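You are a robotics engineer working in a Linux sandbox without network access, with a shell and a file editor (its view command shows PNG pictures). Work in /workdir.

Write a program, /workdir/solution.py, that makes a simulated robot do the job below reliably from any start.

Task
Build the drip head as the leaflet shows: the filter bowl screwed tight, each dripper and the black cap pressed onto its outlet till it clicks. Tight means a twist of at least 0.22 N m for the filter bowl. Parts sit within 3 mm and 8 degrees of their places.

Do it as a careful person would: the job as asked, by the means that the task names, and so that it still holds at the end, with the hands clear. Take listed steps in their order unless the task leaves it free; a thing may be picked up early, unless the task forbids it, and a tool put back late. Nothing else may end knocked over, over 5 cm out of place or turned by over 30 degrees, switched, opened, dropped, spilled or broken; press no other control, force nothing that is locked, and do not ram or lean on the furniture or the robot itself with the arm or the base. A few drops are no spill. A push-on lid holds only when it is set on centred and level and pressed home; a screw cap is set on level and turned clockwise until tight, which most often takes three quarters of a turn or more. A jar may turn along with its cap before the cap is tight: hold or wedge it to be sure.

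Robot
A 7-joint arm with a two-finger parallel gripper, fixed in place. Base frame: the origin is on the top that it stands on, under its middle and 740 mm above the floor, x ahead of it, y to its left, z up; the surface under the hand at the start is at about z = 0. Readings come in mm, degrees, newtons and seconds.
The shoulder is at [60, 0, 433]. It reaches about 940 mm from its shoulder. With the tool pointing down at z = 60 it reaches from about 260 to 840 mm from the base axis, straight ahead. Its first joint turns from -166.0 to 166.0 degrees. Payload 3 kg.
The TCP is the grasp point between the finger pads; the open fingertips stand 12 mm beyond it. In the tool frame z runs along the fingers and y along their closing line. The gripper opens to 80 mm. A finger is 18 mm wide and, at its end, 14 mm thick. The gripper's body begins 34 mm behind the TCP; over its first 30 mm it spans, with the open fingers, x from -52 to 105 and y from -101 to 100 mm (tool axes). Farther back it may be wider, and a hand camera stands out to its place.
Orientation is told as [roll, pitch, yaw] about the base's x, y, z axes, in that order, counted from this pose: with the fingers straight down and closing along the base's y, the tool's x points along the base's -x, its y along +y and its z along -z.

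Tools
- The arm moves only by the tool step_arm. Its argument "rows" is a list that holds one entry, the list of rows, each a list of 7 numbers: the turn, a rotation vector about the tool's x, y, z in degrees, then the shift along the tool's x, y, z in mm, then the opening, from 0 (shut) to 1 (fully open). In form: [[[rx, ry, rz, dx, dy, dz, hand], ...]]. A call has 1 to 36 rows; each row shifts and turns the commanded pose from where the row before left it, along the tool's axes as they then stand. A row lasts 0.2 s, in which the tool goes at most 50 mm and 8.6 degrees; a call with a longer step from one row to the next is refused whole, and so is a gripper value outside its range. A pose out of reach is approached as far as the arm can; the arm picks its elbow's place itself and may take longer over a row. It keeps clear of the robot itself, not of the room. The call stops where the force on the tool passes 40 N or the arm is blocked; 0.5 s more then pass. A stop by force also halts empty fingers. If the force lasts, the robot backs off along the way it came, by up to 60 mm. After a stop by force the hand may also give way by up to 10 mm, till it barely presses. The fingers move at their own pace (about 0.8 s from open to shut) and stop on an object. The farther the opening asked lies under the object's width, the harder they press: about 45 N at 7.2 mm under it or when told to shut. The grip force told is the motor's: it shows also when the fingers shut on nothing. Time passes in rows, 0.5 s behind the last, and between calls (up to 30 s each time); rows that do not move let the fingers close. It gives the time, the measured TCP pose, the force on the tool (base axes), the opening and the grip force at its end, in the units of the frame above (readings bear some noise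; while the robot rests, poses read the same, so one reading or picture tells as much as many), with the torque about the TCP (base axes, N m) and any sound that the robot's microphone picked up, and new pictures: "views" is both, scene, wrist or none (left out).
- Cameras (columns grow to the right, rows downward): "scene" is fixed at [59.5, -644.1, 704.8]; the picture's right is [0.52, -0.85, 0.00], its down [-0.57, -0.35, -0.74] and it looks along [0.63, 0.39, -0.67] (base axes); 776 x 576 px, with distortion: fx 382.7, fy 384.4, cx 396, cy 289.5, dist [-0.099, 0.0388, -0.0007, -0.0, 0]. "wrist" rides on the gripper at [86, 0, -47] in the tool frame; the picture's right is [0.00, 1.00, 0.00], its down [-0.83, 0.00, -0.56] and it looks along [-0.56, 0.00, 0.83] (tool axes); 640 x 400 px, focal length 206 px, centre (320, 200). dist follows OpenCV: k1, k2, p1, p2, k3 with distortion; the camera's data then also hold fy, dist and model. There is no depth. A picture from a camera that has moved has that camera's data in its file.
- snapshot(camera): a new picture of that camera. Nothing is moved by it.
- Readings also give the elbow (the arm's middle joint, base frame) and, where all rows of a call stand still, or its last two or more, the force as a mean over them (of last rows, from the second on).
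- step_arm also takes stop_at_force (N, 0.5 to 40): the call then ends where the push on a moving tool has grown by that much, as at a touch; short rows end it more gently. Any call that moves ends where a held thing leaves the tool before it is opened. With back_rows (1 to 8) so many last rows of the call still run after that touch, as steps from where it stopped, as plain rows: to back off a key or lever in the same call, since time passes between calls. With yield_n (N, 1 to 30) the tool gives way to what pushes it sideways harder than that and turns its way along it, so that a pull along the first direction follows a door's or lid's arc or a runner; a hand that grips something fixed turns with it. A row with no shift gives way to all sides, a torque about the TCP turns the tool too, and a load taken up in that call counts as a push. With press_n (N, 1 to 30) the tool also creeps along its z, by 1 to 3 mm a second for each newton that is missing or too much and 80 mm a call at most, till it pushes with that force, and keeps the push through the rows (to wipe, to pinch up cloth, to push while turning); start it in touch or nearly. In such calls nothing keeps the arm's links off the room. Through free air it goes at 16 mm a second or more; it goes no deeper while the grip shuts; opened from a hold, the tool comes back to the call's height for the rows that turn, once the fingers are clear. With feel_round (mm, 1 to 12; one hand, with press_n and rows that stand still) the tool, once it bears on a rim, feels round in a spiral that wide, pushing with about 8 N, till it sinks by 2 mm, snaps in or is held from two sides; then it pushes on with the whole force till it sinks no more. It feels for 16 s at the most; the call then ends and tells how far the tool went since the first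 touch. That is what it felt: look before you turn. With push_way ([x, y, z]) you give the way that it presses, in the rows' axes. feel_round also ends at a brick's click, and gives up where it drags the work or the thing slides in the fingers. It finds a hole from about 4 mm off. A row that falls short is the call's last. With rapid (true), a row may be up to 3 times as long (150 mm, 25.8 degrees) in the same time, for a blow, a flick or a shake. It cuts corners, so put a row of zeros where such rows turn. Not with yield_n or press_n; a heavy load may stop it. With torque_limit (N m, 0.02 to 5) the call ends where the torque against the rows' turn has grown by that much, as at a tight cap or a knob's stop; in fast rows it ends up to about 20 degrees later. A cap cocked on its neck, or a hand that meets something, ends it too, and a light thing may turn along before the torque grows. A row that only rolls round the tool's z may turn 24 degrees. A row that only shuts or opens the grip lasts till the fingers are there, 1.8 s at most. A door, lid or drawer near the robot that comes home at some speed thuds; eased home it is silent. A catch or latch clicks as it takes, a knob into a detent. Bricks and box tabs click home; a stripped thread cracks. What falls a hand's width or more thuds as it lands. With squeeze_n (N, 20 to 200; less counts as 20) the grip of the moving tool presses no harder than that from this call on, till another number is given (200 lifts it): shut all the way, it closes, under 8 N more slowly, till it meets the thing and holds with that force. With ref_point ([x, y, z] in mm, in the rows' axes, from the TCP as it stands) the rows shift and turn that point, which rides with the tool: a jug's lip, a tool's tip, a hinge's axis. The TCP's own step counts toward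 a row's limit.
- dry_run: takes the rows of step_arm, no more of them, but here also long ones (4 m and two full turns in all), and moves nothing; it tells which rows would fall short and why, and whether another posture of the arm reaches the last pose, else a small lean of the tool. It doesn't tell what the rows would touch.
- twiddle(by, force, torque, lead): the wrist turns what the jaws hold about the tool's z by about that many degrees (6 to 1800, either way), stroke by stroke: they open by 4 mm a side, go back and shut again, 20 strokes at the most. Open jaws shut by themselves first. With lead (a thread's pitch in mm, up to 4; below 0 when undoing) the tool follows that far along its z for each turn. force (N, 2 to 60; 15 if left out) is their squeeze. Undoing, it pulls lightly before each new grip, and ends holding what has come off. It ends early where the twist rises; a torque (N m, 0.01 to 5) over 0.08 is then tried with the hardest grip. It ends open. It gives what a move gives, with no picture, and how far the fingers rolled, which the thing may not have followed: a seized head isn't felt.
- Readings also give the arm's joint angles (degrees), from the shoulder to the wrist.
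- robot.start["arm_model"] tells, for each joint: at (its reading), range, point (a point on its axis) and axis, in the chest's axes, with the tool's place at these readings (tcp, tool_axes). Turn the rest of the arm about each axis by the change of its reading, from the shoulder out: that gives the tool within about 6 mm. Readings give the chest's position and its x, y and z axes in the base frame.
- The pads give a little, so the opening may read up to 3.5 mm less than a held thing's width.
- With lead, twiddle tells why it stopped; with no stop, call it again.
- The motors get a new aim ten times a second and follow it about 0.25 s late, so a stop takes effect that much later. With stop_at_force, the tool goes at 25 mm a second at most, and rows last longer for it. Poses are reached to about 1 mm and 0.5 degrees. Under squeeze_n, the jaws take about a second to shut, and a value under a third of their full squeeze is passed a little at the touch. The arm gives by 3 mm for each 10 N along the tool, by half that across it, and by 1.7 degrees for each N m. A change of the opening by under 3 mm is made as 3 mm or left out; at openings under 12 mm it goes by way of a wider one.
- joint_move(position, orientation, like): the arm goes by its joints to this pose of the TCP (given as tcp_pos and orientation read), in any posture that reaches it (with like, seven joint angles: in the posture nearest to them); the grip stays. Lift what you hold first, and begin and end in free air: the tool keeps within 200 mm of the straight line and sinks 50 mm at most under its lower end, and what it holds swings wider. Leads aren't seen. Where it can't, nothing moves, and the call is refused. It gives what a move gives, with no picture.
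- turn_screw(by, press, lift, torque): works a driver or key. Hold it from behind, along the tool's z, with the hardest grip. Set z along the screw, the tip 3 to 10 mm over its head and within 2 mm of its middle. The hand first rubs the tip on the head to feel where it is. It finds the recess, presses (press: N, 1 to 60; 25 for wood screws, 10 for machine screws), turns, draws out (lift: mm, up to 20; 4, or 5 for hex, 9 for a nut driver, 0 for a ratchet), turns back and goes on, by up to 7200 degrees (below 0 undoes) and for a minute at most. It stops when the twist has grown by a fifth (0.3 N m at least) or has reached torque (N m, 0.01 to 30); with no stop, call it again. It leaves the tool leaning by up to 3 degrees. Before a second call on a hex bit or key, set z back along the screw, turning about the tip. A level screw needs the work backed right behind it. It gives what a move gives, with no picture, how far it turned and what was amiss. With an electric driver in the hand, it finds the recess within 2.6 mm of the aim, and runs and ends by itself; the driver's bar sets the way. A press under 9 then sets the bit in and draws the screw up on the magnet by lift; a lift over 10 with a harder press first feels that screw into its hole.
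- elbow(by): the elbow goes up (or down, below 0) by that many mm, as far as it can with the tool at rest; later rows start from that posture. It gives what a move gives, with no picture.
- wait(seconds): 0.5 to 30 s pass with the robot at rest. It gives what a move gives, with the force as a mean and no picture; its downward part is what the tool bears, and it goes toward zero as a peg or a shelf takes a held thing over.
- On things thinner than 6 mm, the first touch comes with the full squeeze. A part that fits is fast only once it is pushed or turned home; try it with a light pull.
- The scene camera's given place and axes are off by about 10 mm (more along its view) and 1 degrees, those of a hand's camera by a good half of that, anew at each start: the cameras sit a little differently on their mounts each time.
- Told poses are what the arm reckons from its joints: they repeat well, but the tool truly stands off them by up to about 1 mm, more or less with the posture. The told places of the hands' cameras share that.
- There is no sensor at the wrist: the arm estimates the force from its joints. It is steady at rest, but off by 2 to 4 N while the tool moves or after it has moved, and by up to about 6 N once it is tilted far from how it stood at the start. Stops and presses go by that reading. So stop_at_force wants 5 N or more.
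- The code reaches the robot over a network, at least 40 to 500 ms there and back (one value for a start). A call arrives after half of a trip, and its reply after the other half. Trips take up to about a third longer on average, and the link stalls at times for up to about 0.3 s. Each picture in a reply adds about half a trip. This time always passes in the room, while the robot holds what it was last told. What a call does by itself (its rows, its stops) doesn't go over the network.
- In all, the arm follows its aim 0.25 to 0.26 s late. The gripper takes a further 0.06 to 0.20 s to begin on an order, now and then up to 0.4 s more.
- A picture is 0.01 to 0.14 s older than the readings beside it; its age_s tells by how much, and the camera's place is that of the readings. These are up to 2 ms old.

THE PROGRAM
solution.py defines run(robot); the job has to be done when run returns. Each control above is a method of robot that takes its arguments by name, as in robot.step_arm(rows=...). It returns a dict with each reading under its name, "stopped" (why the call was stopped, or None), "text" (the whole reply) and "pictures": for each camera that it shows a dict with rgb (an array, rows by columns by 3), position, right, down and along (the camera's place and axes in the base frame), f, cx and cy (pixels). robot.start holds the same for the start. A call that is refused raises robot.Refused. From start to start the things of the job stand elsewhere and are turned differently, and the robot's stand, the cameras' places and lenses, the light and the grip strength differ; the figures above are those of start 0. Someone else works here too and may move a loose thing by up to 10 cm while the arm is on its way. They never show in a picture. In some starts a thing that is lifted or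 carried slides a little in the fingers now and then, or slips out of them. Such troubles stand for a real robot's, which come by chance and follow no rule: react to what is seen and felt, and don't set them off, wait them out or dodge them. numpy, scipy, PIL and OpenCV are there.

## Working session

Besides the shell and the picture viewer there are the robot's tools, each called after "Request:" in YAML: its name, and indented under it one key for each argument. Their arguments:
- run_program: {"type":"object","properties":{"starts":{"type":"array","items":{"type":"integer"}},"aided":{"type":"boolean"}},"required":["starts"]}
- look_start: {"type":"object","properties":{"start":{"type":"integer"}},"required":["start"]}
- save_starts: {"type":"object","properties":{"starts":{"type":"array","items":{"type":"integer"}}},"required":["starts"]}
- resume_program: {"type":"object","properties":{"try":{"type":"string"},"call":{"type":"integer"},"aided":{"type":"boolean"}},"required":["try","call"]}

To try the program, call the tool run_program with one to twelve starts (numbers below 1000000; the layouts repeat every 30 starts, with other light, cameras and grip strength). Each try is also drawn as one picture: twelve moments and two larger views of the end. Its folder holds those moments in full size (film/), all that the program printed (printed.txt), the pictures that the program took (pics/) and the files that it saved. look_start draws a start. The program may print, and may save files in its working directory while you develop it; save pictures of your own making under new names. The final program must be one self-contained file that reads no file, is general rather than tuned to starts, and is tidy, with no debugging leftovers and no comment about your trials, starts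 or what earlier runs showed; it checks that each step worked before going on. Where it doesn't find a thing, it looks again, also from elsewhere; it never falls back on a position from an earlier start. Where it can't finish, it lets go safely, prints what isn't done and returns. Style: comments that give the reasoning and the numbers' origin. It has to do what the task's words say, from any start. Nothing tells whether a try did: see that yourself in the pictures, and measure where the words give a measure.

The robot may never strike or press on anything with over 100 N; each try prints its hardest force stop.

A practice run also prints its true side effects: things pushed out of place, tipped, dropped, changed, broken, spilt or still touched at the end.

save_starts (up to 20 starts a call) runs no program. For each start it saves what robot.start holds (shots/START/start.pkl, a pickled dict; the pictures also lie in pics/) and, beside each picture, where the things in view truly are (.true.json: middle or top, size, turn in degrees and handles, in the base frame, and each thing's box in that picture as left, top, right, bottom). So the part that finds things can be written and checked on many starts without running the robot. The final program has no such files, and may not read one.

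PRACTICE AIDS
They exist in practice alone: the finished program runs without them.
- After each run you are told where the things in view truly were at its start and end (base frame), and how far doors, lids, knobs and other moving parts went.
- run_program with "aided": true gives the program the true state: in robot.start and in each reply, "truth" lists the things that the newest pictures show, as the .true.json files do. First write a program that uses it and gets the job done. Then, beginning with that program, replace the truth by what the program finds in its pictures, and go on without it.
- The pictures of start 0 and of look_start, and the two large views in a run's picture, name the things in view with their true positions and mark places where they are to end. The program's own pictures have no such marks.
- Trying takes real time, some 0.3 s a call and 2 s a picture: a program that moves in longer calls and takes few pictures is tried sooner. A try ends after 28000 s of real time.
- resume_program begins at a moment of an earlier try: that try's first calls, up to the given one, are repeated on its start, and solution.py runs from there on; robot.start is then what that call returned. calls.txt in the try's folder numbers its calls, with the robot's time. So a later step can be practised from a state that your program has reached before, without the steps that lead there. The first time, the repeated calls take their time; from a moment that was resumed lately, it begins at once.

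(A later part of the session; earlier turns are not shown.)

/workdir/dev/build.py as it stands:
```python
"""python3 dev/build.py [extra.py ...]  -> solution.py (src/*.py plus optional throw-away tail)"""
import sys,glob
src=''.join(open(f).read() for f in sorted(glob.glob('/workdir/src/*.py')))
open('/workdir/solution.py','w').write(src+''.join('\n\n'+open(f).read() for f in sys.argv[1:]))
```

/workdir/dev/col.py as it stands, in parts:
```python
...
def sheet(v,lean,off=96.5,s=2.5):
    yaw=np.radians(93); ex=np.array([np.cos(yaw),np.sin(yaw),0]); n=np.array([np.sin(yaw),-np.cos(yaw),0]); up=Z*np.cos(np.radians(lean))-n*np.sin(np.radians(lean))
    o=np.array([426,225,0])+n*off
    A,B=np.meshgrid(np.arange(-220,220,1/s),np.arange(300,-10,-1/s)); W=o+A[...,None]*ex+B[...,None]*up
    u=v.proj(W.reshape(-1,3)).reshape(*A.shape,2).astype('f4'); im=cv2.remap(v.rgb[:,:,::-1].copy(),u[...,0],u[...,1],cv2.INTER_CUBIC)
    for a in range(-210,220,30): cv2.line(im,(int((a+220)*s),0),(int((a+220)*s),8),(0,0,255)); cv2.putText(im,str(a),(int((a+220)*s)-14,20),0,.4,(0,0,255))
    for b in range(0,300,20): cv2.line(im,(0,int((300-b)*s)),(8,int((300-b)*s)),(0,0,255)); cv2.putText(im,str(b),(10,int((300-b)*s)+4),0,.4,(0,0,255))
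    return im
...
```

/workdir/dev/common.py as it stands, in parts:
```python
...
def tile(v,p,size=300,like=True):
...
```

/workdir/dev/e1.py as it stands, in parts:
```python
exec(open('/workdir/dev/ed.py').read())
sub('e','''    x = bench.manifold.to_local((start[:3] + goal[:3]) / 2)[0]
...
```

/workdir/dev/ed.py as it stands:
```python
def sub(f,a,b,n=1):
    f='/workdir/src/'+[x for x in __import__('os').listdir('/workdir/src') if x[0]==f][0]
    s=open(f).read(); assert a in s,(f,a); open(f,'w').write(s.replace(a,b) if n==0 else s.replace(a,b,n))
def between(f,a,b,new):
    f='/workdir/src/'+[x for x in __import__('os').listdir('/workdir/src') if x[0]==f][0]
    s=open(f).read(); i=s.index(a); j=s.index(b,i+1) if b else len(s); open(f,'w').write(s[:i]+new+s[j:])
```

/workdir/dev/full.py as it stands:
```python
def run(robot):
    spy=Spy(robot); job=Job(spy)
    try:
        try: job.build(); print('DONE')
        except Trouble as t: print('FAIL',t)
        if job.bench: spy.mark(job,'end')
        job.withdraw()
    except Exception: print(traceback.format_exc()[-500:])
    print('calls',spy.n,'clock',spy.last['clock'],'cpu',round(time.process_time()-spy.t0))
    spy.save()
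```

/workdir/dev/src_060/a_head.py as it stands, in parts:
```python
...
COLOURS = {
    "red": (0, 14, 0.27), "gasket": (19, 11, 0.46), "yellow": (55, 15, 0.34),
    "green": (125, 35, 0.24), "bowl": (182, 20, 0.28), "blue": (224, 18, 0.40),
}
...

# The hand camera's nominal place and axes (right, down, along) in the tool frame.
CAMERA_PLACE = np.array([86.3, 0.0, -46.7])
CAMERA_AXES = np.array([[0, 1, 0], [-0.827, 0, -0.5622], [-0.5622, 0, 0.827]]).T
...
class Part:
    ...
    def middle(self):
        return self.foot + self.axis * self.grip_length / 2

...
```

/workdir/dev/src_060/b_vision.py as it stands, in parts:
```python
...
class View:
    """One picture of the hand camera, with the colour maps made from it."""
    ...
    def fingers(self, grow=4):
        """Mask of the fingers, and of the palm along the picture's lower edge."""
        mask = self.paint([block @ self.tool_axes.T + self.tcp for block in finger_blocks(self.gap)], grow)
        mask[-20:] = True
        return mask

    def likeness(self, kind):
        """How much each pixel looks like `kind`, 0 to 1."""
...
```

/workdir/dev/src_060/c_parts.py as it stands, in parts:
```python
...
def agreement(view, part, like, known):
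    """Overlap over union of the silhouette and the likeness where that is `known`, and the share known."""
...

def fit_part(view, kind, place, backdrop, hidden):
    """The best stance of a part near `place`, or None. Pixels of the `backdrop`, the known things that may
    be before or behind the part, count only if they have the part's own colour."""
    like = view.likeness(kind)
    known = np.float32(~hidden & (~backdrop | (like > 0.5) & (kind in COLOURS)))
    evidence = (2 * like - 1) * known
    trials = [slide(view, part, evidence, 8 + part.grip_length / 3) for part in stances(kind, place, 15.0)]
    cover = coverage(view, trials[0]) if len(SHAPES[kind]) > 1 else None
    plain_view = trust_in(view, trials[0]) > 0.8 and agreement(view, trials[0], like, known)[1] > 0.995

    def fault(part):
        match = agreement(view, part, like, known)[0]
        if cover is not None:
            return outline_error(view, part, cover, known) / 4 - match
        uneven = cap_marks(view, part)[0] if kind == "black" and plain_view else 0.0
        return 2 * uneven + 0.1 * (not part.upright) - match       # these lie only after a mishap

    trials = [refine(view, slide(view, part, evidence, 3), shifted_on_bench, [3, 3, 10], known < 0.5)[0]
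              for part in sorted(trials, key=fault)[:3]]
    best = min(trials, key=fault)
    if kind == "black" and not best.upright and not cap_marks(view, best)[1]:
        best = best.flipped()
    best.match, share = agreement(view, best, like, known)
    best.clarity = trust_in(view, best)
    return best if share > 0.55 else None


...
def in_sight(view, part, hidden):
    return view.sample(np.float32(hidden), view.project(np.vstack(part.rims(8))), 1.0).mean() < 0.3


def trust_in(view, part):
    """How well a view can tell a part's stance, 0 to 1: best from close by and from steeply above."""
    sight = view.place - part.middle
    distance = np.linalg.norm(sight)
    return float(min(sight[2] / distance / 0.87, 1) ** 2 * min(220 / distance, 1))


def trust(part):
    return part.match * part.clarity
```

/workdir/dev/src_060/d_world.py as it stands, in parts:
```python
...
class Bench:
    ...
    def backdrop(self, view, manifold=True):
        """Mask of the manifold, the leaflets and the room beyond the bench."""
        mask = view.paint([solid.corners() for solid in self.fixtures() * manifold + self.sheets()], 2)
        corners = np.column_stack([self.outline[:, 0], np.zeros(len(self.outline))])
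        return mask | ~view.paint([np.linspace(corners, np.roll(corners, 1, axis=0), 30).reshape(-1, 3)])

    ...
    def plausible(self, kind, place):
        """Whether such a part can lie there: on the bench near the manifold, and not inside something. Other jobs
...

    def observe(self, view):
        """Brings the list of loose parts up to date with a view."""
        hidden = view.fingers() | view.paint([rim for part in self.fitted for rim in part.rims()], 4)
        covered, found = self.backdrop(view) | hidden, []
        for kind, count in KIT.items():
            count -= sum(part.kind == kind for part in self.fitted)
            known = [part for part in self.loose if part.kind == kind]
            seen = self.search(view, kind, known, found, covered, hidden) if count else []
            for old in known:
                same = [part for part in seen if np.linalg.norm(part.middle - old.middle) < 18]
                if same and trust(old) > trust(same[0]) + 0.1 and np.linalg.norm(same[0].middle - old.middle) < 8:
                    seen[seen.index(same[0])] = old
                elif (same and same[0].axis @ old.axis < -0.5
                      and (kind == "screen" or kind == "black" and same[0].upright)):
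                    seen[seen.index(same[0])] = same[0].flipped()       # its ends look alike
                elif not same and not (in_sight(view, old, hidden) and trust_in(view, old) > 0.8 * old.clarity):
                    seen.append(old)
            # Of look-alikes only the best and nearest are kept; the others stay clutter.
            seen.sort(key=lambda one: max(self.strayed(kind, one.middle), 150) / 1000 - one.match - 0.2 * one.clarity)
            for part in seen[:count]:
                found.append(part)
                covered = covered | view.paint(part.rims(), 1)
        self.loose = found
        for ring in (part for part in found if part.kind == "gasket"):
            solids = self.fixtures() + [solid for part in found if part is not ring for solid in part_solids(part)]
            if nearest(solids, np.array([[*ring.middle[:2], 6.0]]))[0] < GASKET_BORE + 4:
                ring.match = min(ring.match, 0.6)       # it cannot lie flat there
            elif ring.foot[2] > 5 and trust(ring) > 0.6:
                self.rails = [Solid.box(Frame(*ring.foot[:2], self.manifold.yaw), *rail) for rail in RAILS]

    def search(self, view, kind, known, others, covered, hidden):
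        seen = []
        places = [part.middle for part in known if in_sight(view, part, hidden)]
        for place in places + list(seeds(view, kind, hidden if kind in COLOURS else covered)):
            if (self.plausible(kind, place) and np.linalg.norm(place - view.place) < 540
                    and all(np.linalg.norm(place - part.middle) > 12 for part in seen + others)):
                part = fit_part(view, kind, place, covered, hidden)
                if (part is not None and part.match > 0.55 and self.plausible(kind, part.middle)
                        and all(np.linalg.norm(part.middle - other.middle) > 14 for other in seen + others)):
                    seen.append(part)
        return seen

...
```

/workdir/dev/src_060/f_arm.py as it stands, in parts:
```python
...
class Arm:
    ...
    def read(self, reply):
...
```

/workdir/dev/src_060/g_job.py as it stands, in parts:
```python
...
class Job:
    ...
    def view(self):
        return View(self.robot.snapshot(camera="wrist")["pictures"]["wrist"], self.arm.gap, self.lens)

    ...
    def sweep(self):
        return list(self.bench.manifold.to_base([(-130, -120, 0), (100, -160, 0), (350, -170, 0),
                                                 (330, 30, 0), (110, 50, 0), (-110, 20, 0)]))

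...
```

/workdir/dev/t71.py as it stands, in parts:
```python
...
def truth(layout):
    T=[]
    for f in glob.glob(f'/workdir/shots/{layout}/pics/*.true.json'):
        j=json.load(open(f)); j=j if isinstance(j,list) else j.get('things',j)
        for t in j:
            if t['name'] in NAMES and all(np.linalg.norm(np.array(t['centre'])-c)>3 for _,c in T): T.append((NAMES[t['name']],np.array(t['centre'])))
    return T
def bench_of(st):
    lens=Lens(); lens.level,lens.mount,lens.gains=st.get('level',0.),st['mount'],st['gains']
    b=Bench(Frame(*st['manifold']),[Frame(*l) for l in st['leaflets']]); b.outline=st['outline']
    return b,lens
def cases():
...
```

```bash
cd /workdir && cat > dev/t72.py <<'E'
__name__='x'
exec(open('/workdir/dev/t71.py').read())
C=cases(); ims=[]
for r in sys.argv[1:]:
    (n0,st),pics=C[r]; b,lens=bench_of(st); T=truth(int(r.split('start')[1])%30)
    good=lambda p:any(k==p.kind and np.linalg.norm((c-p.middle)[:2])<16 for k,c in T)
    for i,(n,pic,gap) in enumerate(pics):
        if i==0: continue
        v=View(pic,gap,lens); old=list(b.loose); b.observe(v)
        for p in old:
            if good(p) and not any(q.kind==p.kind and np.linalg.norm(q.middle-p.middle)<25 for q in b.loose):
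                hid=v.fingers(); like=v.likeness(p.kind); known=np.float32(~hid&(~b.backdrop(v)|(like>.5)&(p.kind in COLOURS)))
                f=fit_part(v,p.kind,p.middle,b.backdrop(v)|hid,hid)
                print(r,i,p.kind,f'm{p.match:.2f} c{p.clarity:.2f} now c{trust_in(v,p):.2f} dist {np.linalg.norm(v.place-p.middle):.0f}',np.round(agreement(v,p,like,known),2),f and (round(f.match,2),(f.middle-p.middle).round()),[(q.middle.round(),round(q.match,2),round(q.clarity,2)) for q in b.loose if q.kind==p.kind])
                ims.append(tile(v,p,160))
sheet(ims,6)
E
OMP_NUM_THREADS=1 python3 dev/t72.py 051_start90 051_start92 051_start93 056_start97 058_start119 058_start121 058_start129 059_start132 059_start133 060_start150 062_start156 059_start130 | sed 's/np.float[0-9]*//g;s/array//g'
```

```text
051_start90 2 blue m0.81 c0.43 now c0.40 dist 550 [0.74 1.  ] ((0.7), ([ 0.,  0., -0.])) []
051_start90 2 red m0.84 c0.42 now c0.38 dist 577 [0.83 1.  ] ((0.84), ([-0., -1.,  0.])) [(([677., 193.,  10.]), (0.87), 0.41)]
051_start90 2 screen m0.83 c0.43 now c0.36 dist 581 [0.86 1.  ] ((0.85), ([-0.,  0.,  0.])) [(([780., 508.,  13.]), (0.59), 0.41)]
051_start90 3 bowl m0.91 c0.44 now c0.39 dist 560 [0.9 1. ] ((0.91), ([0., 1., 0.])) []
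051_start92 2 gasket m0.75 c0.42 now c0.39 dist 569 [0.72 1.  ] ((0.72), ([  2.,  -5., -10.])) []
051_start92 2 green m0.77 c0.42 now c0.40 dist 543 [0.81 1.  ] ((0.81), ([-0.,  0.,  0.])) []
051_start92 3 yellow m0.82 c0.43 now c0.40 dist 547 [0.75 1.  ] ((0.92), ([ 2., -2.,  0.])) []
051_start92 3 screen m0.83 c0.44 now c0.40 dist 544 [0.83 0.68] ((0.86), ([1., 1., 0.])) [(([800., 491.,  13.]), (0.6), 0.41)]
051_start92 3 black m0.74 c0.42 now c0.38 dist 575 [0.66 1.  ] ((0.66), ([ 1., -0., -0.])) []
051_start92 4 blue m0.71 c0.43 now c0.36 dist 591 [0.65 1.  ] ((0.66), ([-1.,  2.,  0.])) []
051_start92 4 red m0.88 c0.43 now c0.39 dist 571 [0.86 1.  ] ((0.88), ([-1.,  1., -0.])) [(([772., 151.,  10.]), (0.85), 0.42)]
051_start92 5 screen m0.80 c0.44 now c0.89 dist 230 [0.81 0.44] None []
051_start92 14 screen m0.88 c1.00 now c0.85 dist 247 [0.84 0.36] None [(([795., 482.,  13.]), (0.78), 0.25)]
051_start93 2 blue m0.75 c0.41 now c0.33 dist 607 [0.7 1. ] ((0.67), ([ 0.,  2., -0.])) []
051_start93 2 red m0.89 c0.43 now c0.41 dist 542 [0.84 0.98] ((0.9), ([-1.,  0.,  0.])) []
051_start93 14 yellow m0.90 c0.77 now c0.97 dist 201 [0.88 0.32] None []
051_start93 16 yellow m0.91 c0.76 now c0.97 dist 201 [0.85 0.32] None []
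056_start97 2 bowl m0.89 c0.43 now c0.40 dist 557 [0.89 0.99] ((0.88), ([ 5., -5., -0.])) []
056_start97 3 blue m0.85 c0.43 now c0.34 dist 609 [0.63 1.  ] ((0.65), ([ 1.,  1., -0.])) []
056_start97 3 green m0.86 c0.42 now c0.39 dist 570 [0.8 1. ] ((0.87), ([-0., -0.,  0.])) []
056_start97 3 red m0.82 c0.42 now c0.40 dist 546 [0.79 1.  ] ((0.79), ([0., 1., 0.])) [(([ 592., -191.,   10.]), (0.79), 0.41)]
056_start97 5 bowl m0.90 c0.43 now c0.39 dist 324 [0.84 0.53] None []
056_start97 12 green m0.87 c0.92 now c0.84 dist 262 [0.9  0.55] None []
056_start97 17 black m0.85 c0.87 now c0.50 dist 321 [0. 0.] None [(([747., 150.,  10.]), (0.81), 0.84)]
058_start119 2 red m0.87 c0.43 now c0.40 dist 551 [0.82 1.  ] ((0.86), ([ 1., -1.,  0.])) [(([354., 602.,  10.]), (0.87), 0.42)]
058_start119 2 yellow m0.85 c0.42 now c0.34 dist 593 [0.86 1.  ] ((0.88), ([ 0., -1., -0.])) []
058_start119 2 black m0.85 c0.43 now c0.39 dist 566 [0.72 0.99] ((0.72), ([ 1., -0.,  0.])) []
058_start119 3 blue m0.73 c0.44 now c0.37 dist 577 [0.68 1.  ] ((0.68), ([-1.,  1.,  0.])) []
058_start119 12 bowl m0.89 c0.50 now c1.00 dist 218 [0.87 0.56] None []
058_start121 2 green m0.82 c0.42 now c0.39 dist 570 [0.79 1.  ] ((0.82), ([ 0., -3.,  0.])) []
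058_start121 3 blue m0.82 c0.42 now c0.38 dist 575 [0.68 1.  ] ((0.68), ([-1.,  2., -0.])) []
058_start121 3 red m0.87 c0.42 now c0.34 dist 610 [0.84 1.  ] ((0.85), ([1., 1., 0.])) [(([738., 109.,  10.]), (0.86), 0.42)]
058_start121 8 screen m0.83 c0.53 now c0.32 dist 319 [0.8  0.71] ((0.82), ([ 1., -2.,  0.])) [(([733., 199.,  13.]), (0.81), 0.41)]
058_start121 12 black m0.77 c0.96 now c0.90 dist 244 [0.83 1.  ] ((0.84), ([ 0., -0.,  0.])) []
058_start129 2 red m0.81 c0.41 now c0.33 dist 604 [0.83 1.  ] ((0.81), ([-0., -0., -0.])) [(([665., 203.,  10.]), (0.8), 0.43)]
058_start129 3 red m0.80 c0.43 now c0.40 dist 551 [0.79 1.  ] ((0.8), ([0., 1., 0.])) [(([720., -60.,  10.]), (0.81), 0.44)]
058_start129 4 blue m0.74 c0.44 now c0.56 dist 283 [0.87 0.39] None []
058_start129 12 red m0.91 c1.00 now c0.83 dist 259 [0.84 0.49] None [(([719., -60.,  10.]), (0.91), 0.96)]
059_start132 2 bowl m0.86 c0.44 now c0.35 dist 576 [0.82 0.92] ((0.84), ([2., 2., 0.])) []
059_start132 2 yellow m0.87 c0.44 now c0.40 dist 546 [0.86 1.  ] ((0.88), ([ 1., -1., -0.])) []
059_start132 2 screen m0.84 c0.45 now c0.40 dist 547 [0.87 0.79] ((0.87), ([0., 1., 0.])) [(([785., 452.,  13.]), (0.6), 0.42)]
059_start132 6 screen m0.78 c0.46 now c1.00 dist 209 [0.84 0.43] None []
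059_start132 12 screen m0.91 c1.00 now c0.80 dist 241 [0.75 0.4 ] None []
059_start133 2 blue m0.65 c0.44 now c0.41 dist 541 [0.7 1. ] ((0.71), ([-1., -0.,  0.])) []
059_start133 3 red m0.88 c0.44 now c0.36 dist 583 [0.85 1.  ] ((0.85), ([-0.,  1.,  0.])) [(([435., 671.,  10.]), (0.84), 0.43)]
059_start133 3 black m0.69 c0.42 now c0.37 dist 574 [0.59 1.  ] ((0.6), ([0., 0., 0.])) []
059_start133 6 screen m0.83 c0.44 now c0.38 dist 298 [0.82 0.3 ] None []
059_start133 13 gasket m0.65 c0.13 now c0.39 dist 325 [0.5 1. ] ((0.54), ([ 10.,  -7., -10.])) []
060_start150 2 blue m0.82 c0.42 now c0.40 dist 556 [0.74 1.  ] ((0.65), ([-0.,  1., -0.])) []
060_start150 2 red m0.81 c0.41 now c0.38 dist 582 [0.82 1.  ] ((0.82), ([-0., -1.,  0.])) [(([677., 193.,  10.]), (0.87), 0.41)]
060_start150 2 screen m0.83 c0.42 now c0.36 dist 585 [0.84 1.  ] ((0.83), ([-0.,  0., -0.])) [(([781., 507.,  13.]), (0.58), 0.4)]
060_start150 3 bowl m0.92 c0.43 now c0.39 dist 567 [0.88 1.  ] ((0.88), ([0., 2., 0.])) []
060_start150 3 red m0.87 c0.41 now c0.40 dist 547 [0.83 1.  ] ((0.85), ([1., 1., 0.])) [(([772.,  82.,  10.]), (0.84), 0.42)]
060_start150 8 black m0.80 c0.90 now c0.18 dist 419 [0.58 0.96] ((0.68), ([7., 8., 0.])) [(([472., 288.,  10.]), (0.7), 0.53)]
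060_start150 13 green m0.94 c0.40 now c0.77 dist 282 [0.78 0.47] None []
062_start156 2 red m0.89 c0.42 now c0.36 dist 592 [0.84 1.  ] ((0.83), ([-0.,  1., -0.])) [(([666., 376.,  10.]), (0.86), 0.43)]
062_start156 2 black m0.69 c0.43 now c0.43 dist 507 [0.92 1.  ] ((0.85), ([-0.,  1.,  0.])) []
062_start156 3 green m0.83 c0.42 now c0.40 dist 544 [0.75 1.  ] ((0.78), ([ 0.,  1., -0.])) []
062_start156 3 red m0.86 c0.43 now c0.36 dist 591 [0.88 0.97] ((0.88), ([-1.,  2., -0.])) [(([786.,  60.,  10.]), (0.84), 0.43)]
062_start156 3 yellow m0.81 c0.44 now c0.37 dist 587 [0.81 1.  ] ((0.89), ([1., 1., 0.])) []
062_start156 14 screen m0.84 c0.42 now c1.00 dist 168 [0.79 0.5 ] None []
059_start130 3 green m0.83 c0.42 now c0.40 dist 548 [0.78 1.  ] ((0.76), ([0., 0., 0.])) []
059_start130 3 red m0.87 c0.44 now c0.40 dist 554 [0.86 1.  ] ((0.85), ([-1.,  1.,  0.])) [(([688., 252.,  10.]), (0.84), 0.41)]
059_start130 5 black m0.59 c0.42 now c0.73 dist 264 [0.7 1. ] ((0.7), ([0., 1., 0.])) [(([828., 264.,  10.]), (0.87), 0.84)]
```

```bash
cd /workdir && for k in screen black; do echo $k; grep -h "PLAN $k" runs/*/log.txt | sed -E 's/.*\|([^ ]+) m([0-9.]+) c([0-9.]+).*/\2 \3 \1/' | grep -v up| sort | cut -c1-20 | tr '\n' ';'; echo; done; for k in screen black; do grep "TRUE $k" /tmp/before.txt | awk '{b=($4>0.75)?"near":($4>0.35)?"mid":"far"; n[b]++; if($3>0.72) g[b]++} END{for(b in n) print b,n[b],g[b]}'; done; grep -n "0\.72" src/*.py
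```

```text
screen
0.74 0.75 86;0.74 1.00 3;0.75 1.00 1;0.75 1.00 1;0.77 1.00 2;0.77 1.00 5;0.78 1.00 2;0.79 0.88 14;0.83 1.00 -10;0.87 1.00 -50;0.88 0.90 95;0.88 0.98 76;0.90 0.85 12;0.90 0.98 168;0.92 1.00 -80;0.93 0.94 14;0.93 1.00 143;0.93 1.00 89;0.95 1.00 144;0.96 1.00 110;
black
0.77 1.00 down;0.78 1.00 down;0.78 1.00 down;0.78 1.00 down;0.78 1.00 down;0.79 1.00 down;0.80 1.00 down;0.81 1.00 down;0.81 1.00 down;0.81 1.00 down;0.81 1.00 down;0.81 1.00 down;0.81 1.00 down;0.81 1.00 down;0.81 1.00 down;0.81 1.00 down;0.81 1.00 down;0.81 1.00 down;0.81 1.00 down;0.81 1.00 down;0.82 0.93 166;0.82 1.00 down;0.82 1.00 down;0.82 1.00 down;0.82 1.00 down;0.82 1.00 down;0.82 1.00 down;0.82 1.00 down;0.82 1.00 down;0.82 1.00 down;0.82 1.00 down;0.82 1.00 down;0.82 1.00 down;0.82 1.00 down;0.82 1.00 down;0.83 1.00 down;0.83 1.00 down;0.83 1.00 down;0.83 1.00 down;0.83 1.00 down;0.83 1.00 down;0.84 0.87 136;0.84 0.91 -169;0.84 1.00 down;0.84 1.00 down;0.84 1.00 down;0.85 1.00 160;0.85 1.00 down;0.85 1.00 down;0.85 1.00 down;0.85 1.00 down;0.85 1.00 down;0.85 1.00 down;0.85 1.00 down;0.85 1.00 down;0.85 1.00 down;0.85 1.00 down;0.85 1.00 down;0.85 1.00 down;0.86 1.00 28;0.86 1.00 down;0.86 1.00 down;0.86 1.00 down;0.86 1.00 down;0.86 1.00 down;0.86 1.00 down;0.86 1.00 down;0.86 1.00 down;0.86 1.00 down;0.86 1.00 down;0.86 1.00 down;0.86 1.00 down;0.86 1.00 down;0.86 1.00 down;0.86 1.00 down;0.86 1.00 down;0.86 1.00 down;0.86 1.00 down;0.86 1.00 down;0.86 1.00 down;0.86 1.00 down;0.86 1.00 down;0.86 1.00 down;0.86 1.00 down;0.86 1.00 down;0.86 1.00 down;0.86 1.00 down;0.86 1.00 down;0.87 1.00 down;0.87 1.00 down;0.87 1.00 down;0.87 1.00 down;0.87 1.00 down;0.87 1.00 down;0.87 1.00 down;0.88 1.00 -110;0.88 1.00 -53;0.88 1.00 40;0.90 1.00 -125;0.91 0.96 80;0.91 1.00 69;0.93 1.00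 down;
near 155 153
far 60 59
mid 221 216
near 202 193
far 79 61
mid 260 198
src/d_world.py:348:        return [part for part in self.fitted + self.loose if part.match > 0.72]
src/g_job.py:148:        self.bench.loose = [other for other in self.bench.loose if other.kind != kind or other.match > 0.72] + [part]
```

```bash
cd /workdir && python3 - <<'E'
exec(open('/workdir/dev/ed.py').read())
sub('c','''def fit_part(view, kind, place, backdrop, hidden):
    """The best stance of a part near `place`, or None. Pixels of the `backdrop`, the known things that may
    be before or behind the part, count only if they have the part's own colour."""
    like = view.likeness(kind)
    known = np.float32(~hidden & (~backdrop | (like > 0.5) & (kind in COLOURS)))
''','''def telling_pixels(view, kind, backdrop, hidden):
    """The likeness, and where it counts. Pixels of the `backdrop`, the known things that may be before or behind
    a part, count only if they have the part's own colour."""
    like = view.likeness(kind)
    return like, np.float32(~hidden & (~backdrop | (like > 0.5) & (kind in COLOURS)))


def fit_part(view, kind, place, backdrop, hidden):
    """The best stance of a part near `place`, or None."""
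    like, known = telling_pixels(view, kind, backdrop, hidden)
''')
sub('d','''                elif not same and not (in_sight(view, old, hidden) and trust_in(view, old) > 0.8 * old.clarity):
                    seen.append(old)
''','''                elif not same and not is_gone(view, old, covered, hidden):
                    seen.append(old)
''')
sub('c','''def trust(part):
    return part.match * part.clarity
''','''def trust(part):
    return part.match * part.clarity


def is_gone(view, part, backdrop, hidden):
    """Whether a view speaks against a known part. It may show too little of it for a fit, and yet bear it out."""
    return (in_sight(view, part, hidden) and trust_in(view, part) > 0.8 * part.clarity
            and agreement(view, part, *telling_pixels(view, part.kind, backdrop, hidden))[0] < CERTAIN)
''')
sub('d','''                if (part is not None and part.match > 0.55 and self.plausible(kind, part.middle)''','''                if (part is not None and self.convincing(part) and self.plausible(kind, part.middle)''')
sub('d','''    def observe(self, view):''','''    def convincing(self, part):
        """Shadows and other things may pass for the screen or the cap, most easily for a lying one seen at a slant.
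        So these two have to match well when they are first found."""
        if part.kind in COLOURS or part.kind in self.last_seen:
            return part.match > 0.55
        return (part.match if part.upright else trust(part)) > CERTAIN

    def observe(self, view):''')
sub('d','part.match > 0.72','part.match > CERTAIN')
sub('g','''        self.bench.loose = [other for other in self.bench.loose if other.kind != kind or other.match > 0.72] + [part]''','''        self.bench.loose = [other for other in self.bench.loose if other.kind != kind or other.match > CERTAIN] + [part]''')
sub('a','''
# The hand camera's nominal place''','''CERTAIN = 0.72                                  # from close by, parts match their shape better, look-alikes worse

# The hand camera's nominal place''')
sub('g','[(-130, -120, 0), (100, -160, 0)','[(-160, -170, 0), (100, -160, 0)')
E
grep -n -B3 -A3 "^CERTAIN" src/a_head.py
export OMP_NUM_THREADS=1; (python3 dev/t71.py 0 > /tmp/f0.txt & python3 dev/t71.py 1 > /tmp/f1.txt; wait); cat /tmp/f[01].txt > /tmp/after.txt; grep STATE /tmp/after.txt | grep -v "miss \[\] wrong \[\]" | sort -k3 ; grep -c STATE /tmp/after.txt; grep FALSE /tmp/after.txt | sort -r
```

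```text
60-    "green": (125, 35, 0.24), "bowl": (182, 20, 0.28), "blue": (224, 18, 0.40),
61-}
62-WOOD, WOOD_HUE = (1.16, 1.02, 0.82), 35.0       # the bench's red, green and blue when the paper is white
63:CERTAIN = 0.72                                  # from close by, parts match their shape better, look-alikes worse
64-
65-# The hand camera's nominal place and axes (right, down, along) in the tool frame.
66-CAMERA_PLACE = np.array([86.3, 0.0, -46.7])
STATE 1 051_start83 9 miss ['screen'] wrong []
STATE 1 051_start90 9 miss ['green'] wrong []
STATE 0 056_start101 9 miss ['black'] wrong []
STATE 1 056_start101 9 miss ['black'] wrong []
STATE 1 059_start133 9 miss ['gasket'] wrong []
STATE 0 062_start156 9 miss ['screen'] wrong []
120
FALSE screen 0.83 0.38 up 056_start100 14 [  63. -118.] screen 19.0
FALSE black 0.80 0.93 up 051_start83 13 [-172. -117.] screen 23.0
FALSE black 0.79 0.13 up 056_start102 5 [-154.  -14.] green 6.0
FALSE black 0.77 0.34 up 060_start135 12 [-164.  -74.] bowl 32.0
```

```bash
cd /workdir && OMP_NUM_THREADS=1 python3 dev/t72.py 051_start83 051_start90 056_start101 059_start133 062_start156 | sed 's/np.float[0-9]*//g;s/array//g'; grep -E "start101" /tmp/before.txt | grep "TRUE black";  grep -E "051_start83|start156" /tmp/before.txt | grep "TRUE screen"
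```

```text
051_start83 3 black m0.74 c0.43 now c0.40 dist 546 [0.45 1.  ] ((0.46), ([ 0.,  0., -0.])) []
051_start83 9 black m0.75 c0.74 now c0.80 dist 245 [0.65 1.  ] ((0.65), ([ 0., -1.,  0.])) []
051_start83 13 screen m0.85 c0.56 now c1.00 dist 215 [0.71 1.  ] ((0.71), ([0., 0., 0.])) []
056_start101 11 black m0.87 c0.97 now c0.92 dist 239 [0.71 1.  ] ((0.71), ([0., 0., 0.])) []
059_start133 2 blue m0.65 c0.44 now c0.41 dist 541 [0.7 1. ] ((0.71), ([-1., -0.,  0.])) []
059_start133 13 gasket m0.65 c0.13 now c0.39 dist 325 [0.5 1. ] ((0.54), ([ 10.,  -7., -10.])) []
062_start156 3 black m0.86 c0.43 now c0.39 dist 562 [0.56 1.  ] ((0.57), ([ 1., -1., -0.])) []
062_start156 21 screen m0.84 c0.42 now c1.00 dist 153 [0.7  0.54] ((0.71), ([ 0.,  1., -0.])) []
TRUE black 0.77 0.43 up 056_start101 2 [ 302. -154.] black 1.0
TRUE black 0.87 0.97 up 056_start101 5 [ 303. -153.] black 1.0
TRUE black 0.87 0.32 up 056_start101 6 [ 301. -153.] black 2.0
TRUE black 0.83 0.22 up 056_start101 8 [ 301. -153.] black 2.0
TRUE black 0.79 0.52 up 056_start101 9 [ 302. -153.] black 1.0
TRUE black 0.86 0.61 up 056_start101 10 [ 302. -152.] black 2.0
TRUE black 0.71 0.92 up 056_start101 11 [ 302. -154.] black 1.0
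TRUE screen 0.76 0.44 up 051_start83 3 [-163. -116.] screen 1.0
TRUE screen 0.85 0.56 up 051_start83 6 [-163. -116.] screen 1.0
TRUE screen 0.82 0.33 up 051_start83 8 [-163. -117.] screen 2.0
TRUE screen 0.71 1.00 up 051_start83 13 [-163. -117.] screen 1.0
TRUE screen 0.84 1.00 up 051_start83 14 [-163. -116.] screen 1.0
TRUE screen 0.88 0.97 up 051_start83 15 [-163. -116.] screen 1.0
TRUE screen 0.88 1.00 up 051_start83 16 [-162. -117.] screen 1.0
TRUE screen 0.84 0.42 up 062_start156 3 [-211. -215.] screen 0.0
TRUE screen 0.71 1.00 up 062_start156 21 [-210. -215.] screen 1.0
```

```bash
cd /workdir && python3 - <<'E'
exec(open('/workdir/dev/ed.py').read())
sub('d','''        if part.kind in COLOURS or part.kind in self.last_seen:
            return part.match > 0.55
''','''        known = any(old.kind == part.kind and np.linalg.norm(part.middle - old.middle) < 8 for old in self.loose)
        if known or part.kind in COLOURS or part.kind in self.last_seen:
            return part.match > 0.55
''')
sub('a','# from close by, parts match their shape better, look-alikes worse','# look-alikes seen from close by match a shape less well than this')
E
export OMP_NUM_THREADS=1; (python3 dev/t71.py 0 > /tmp/f0.txt & python3 dev/t71.py 1 > /tmp/f1.txt; wait); cat /tmp/f[01].txt > /tmp/after.txt; grep STATE /tmp/after.txt | grep -v "miss \[\] wrong \[\]" | sort -k3 ; grep -c STATE /tmp/after.txt; grep FALSE /tmp/after.txt | sort -r
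```

```text
STATE 1 051_start90 9 miss ['green'] wrong []
STATE 1 059_start133 9 miss ['gasket'] wrong []
120
FALSE screen 0.83 0.38 up 056_start100 14 [  63. -118.] screen 19.0
FALSE black 0.79 0.13 up 056_start102 5 [-154.  -14.] green 6.0
FALSE black 0.77 0.34 up 060_start135 12 [-164.  -74.] bowl 32.0
```

```bash
cd /workdir && cat runs/061_start159/printed.txt | head; grep -v -E "(step_arm|joint_move|snapshot)$" runs/061_start159/calls.txt | head; python3 dev/build.py dev/dbg.py dev/full.py; cp -r src dev/src_063
```

```text
The drip head is built.
```

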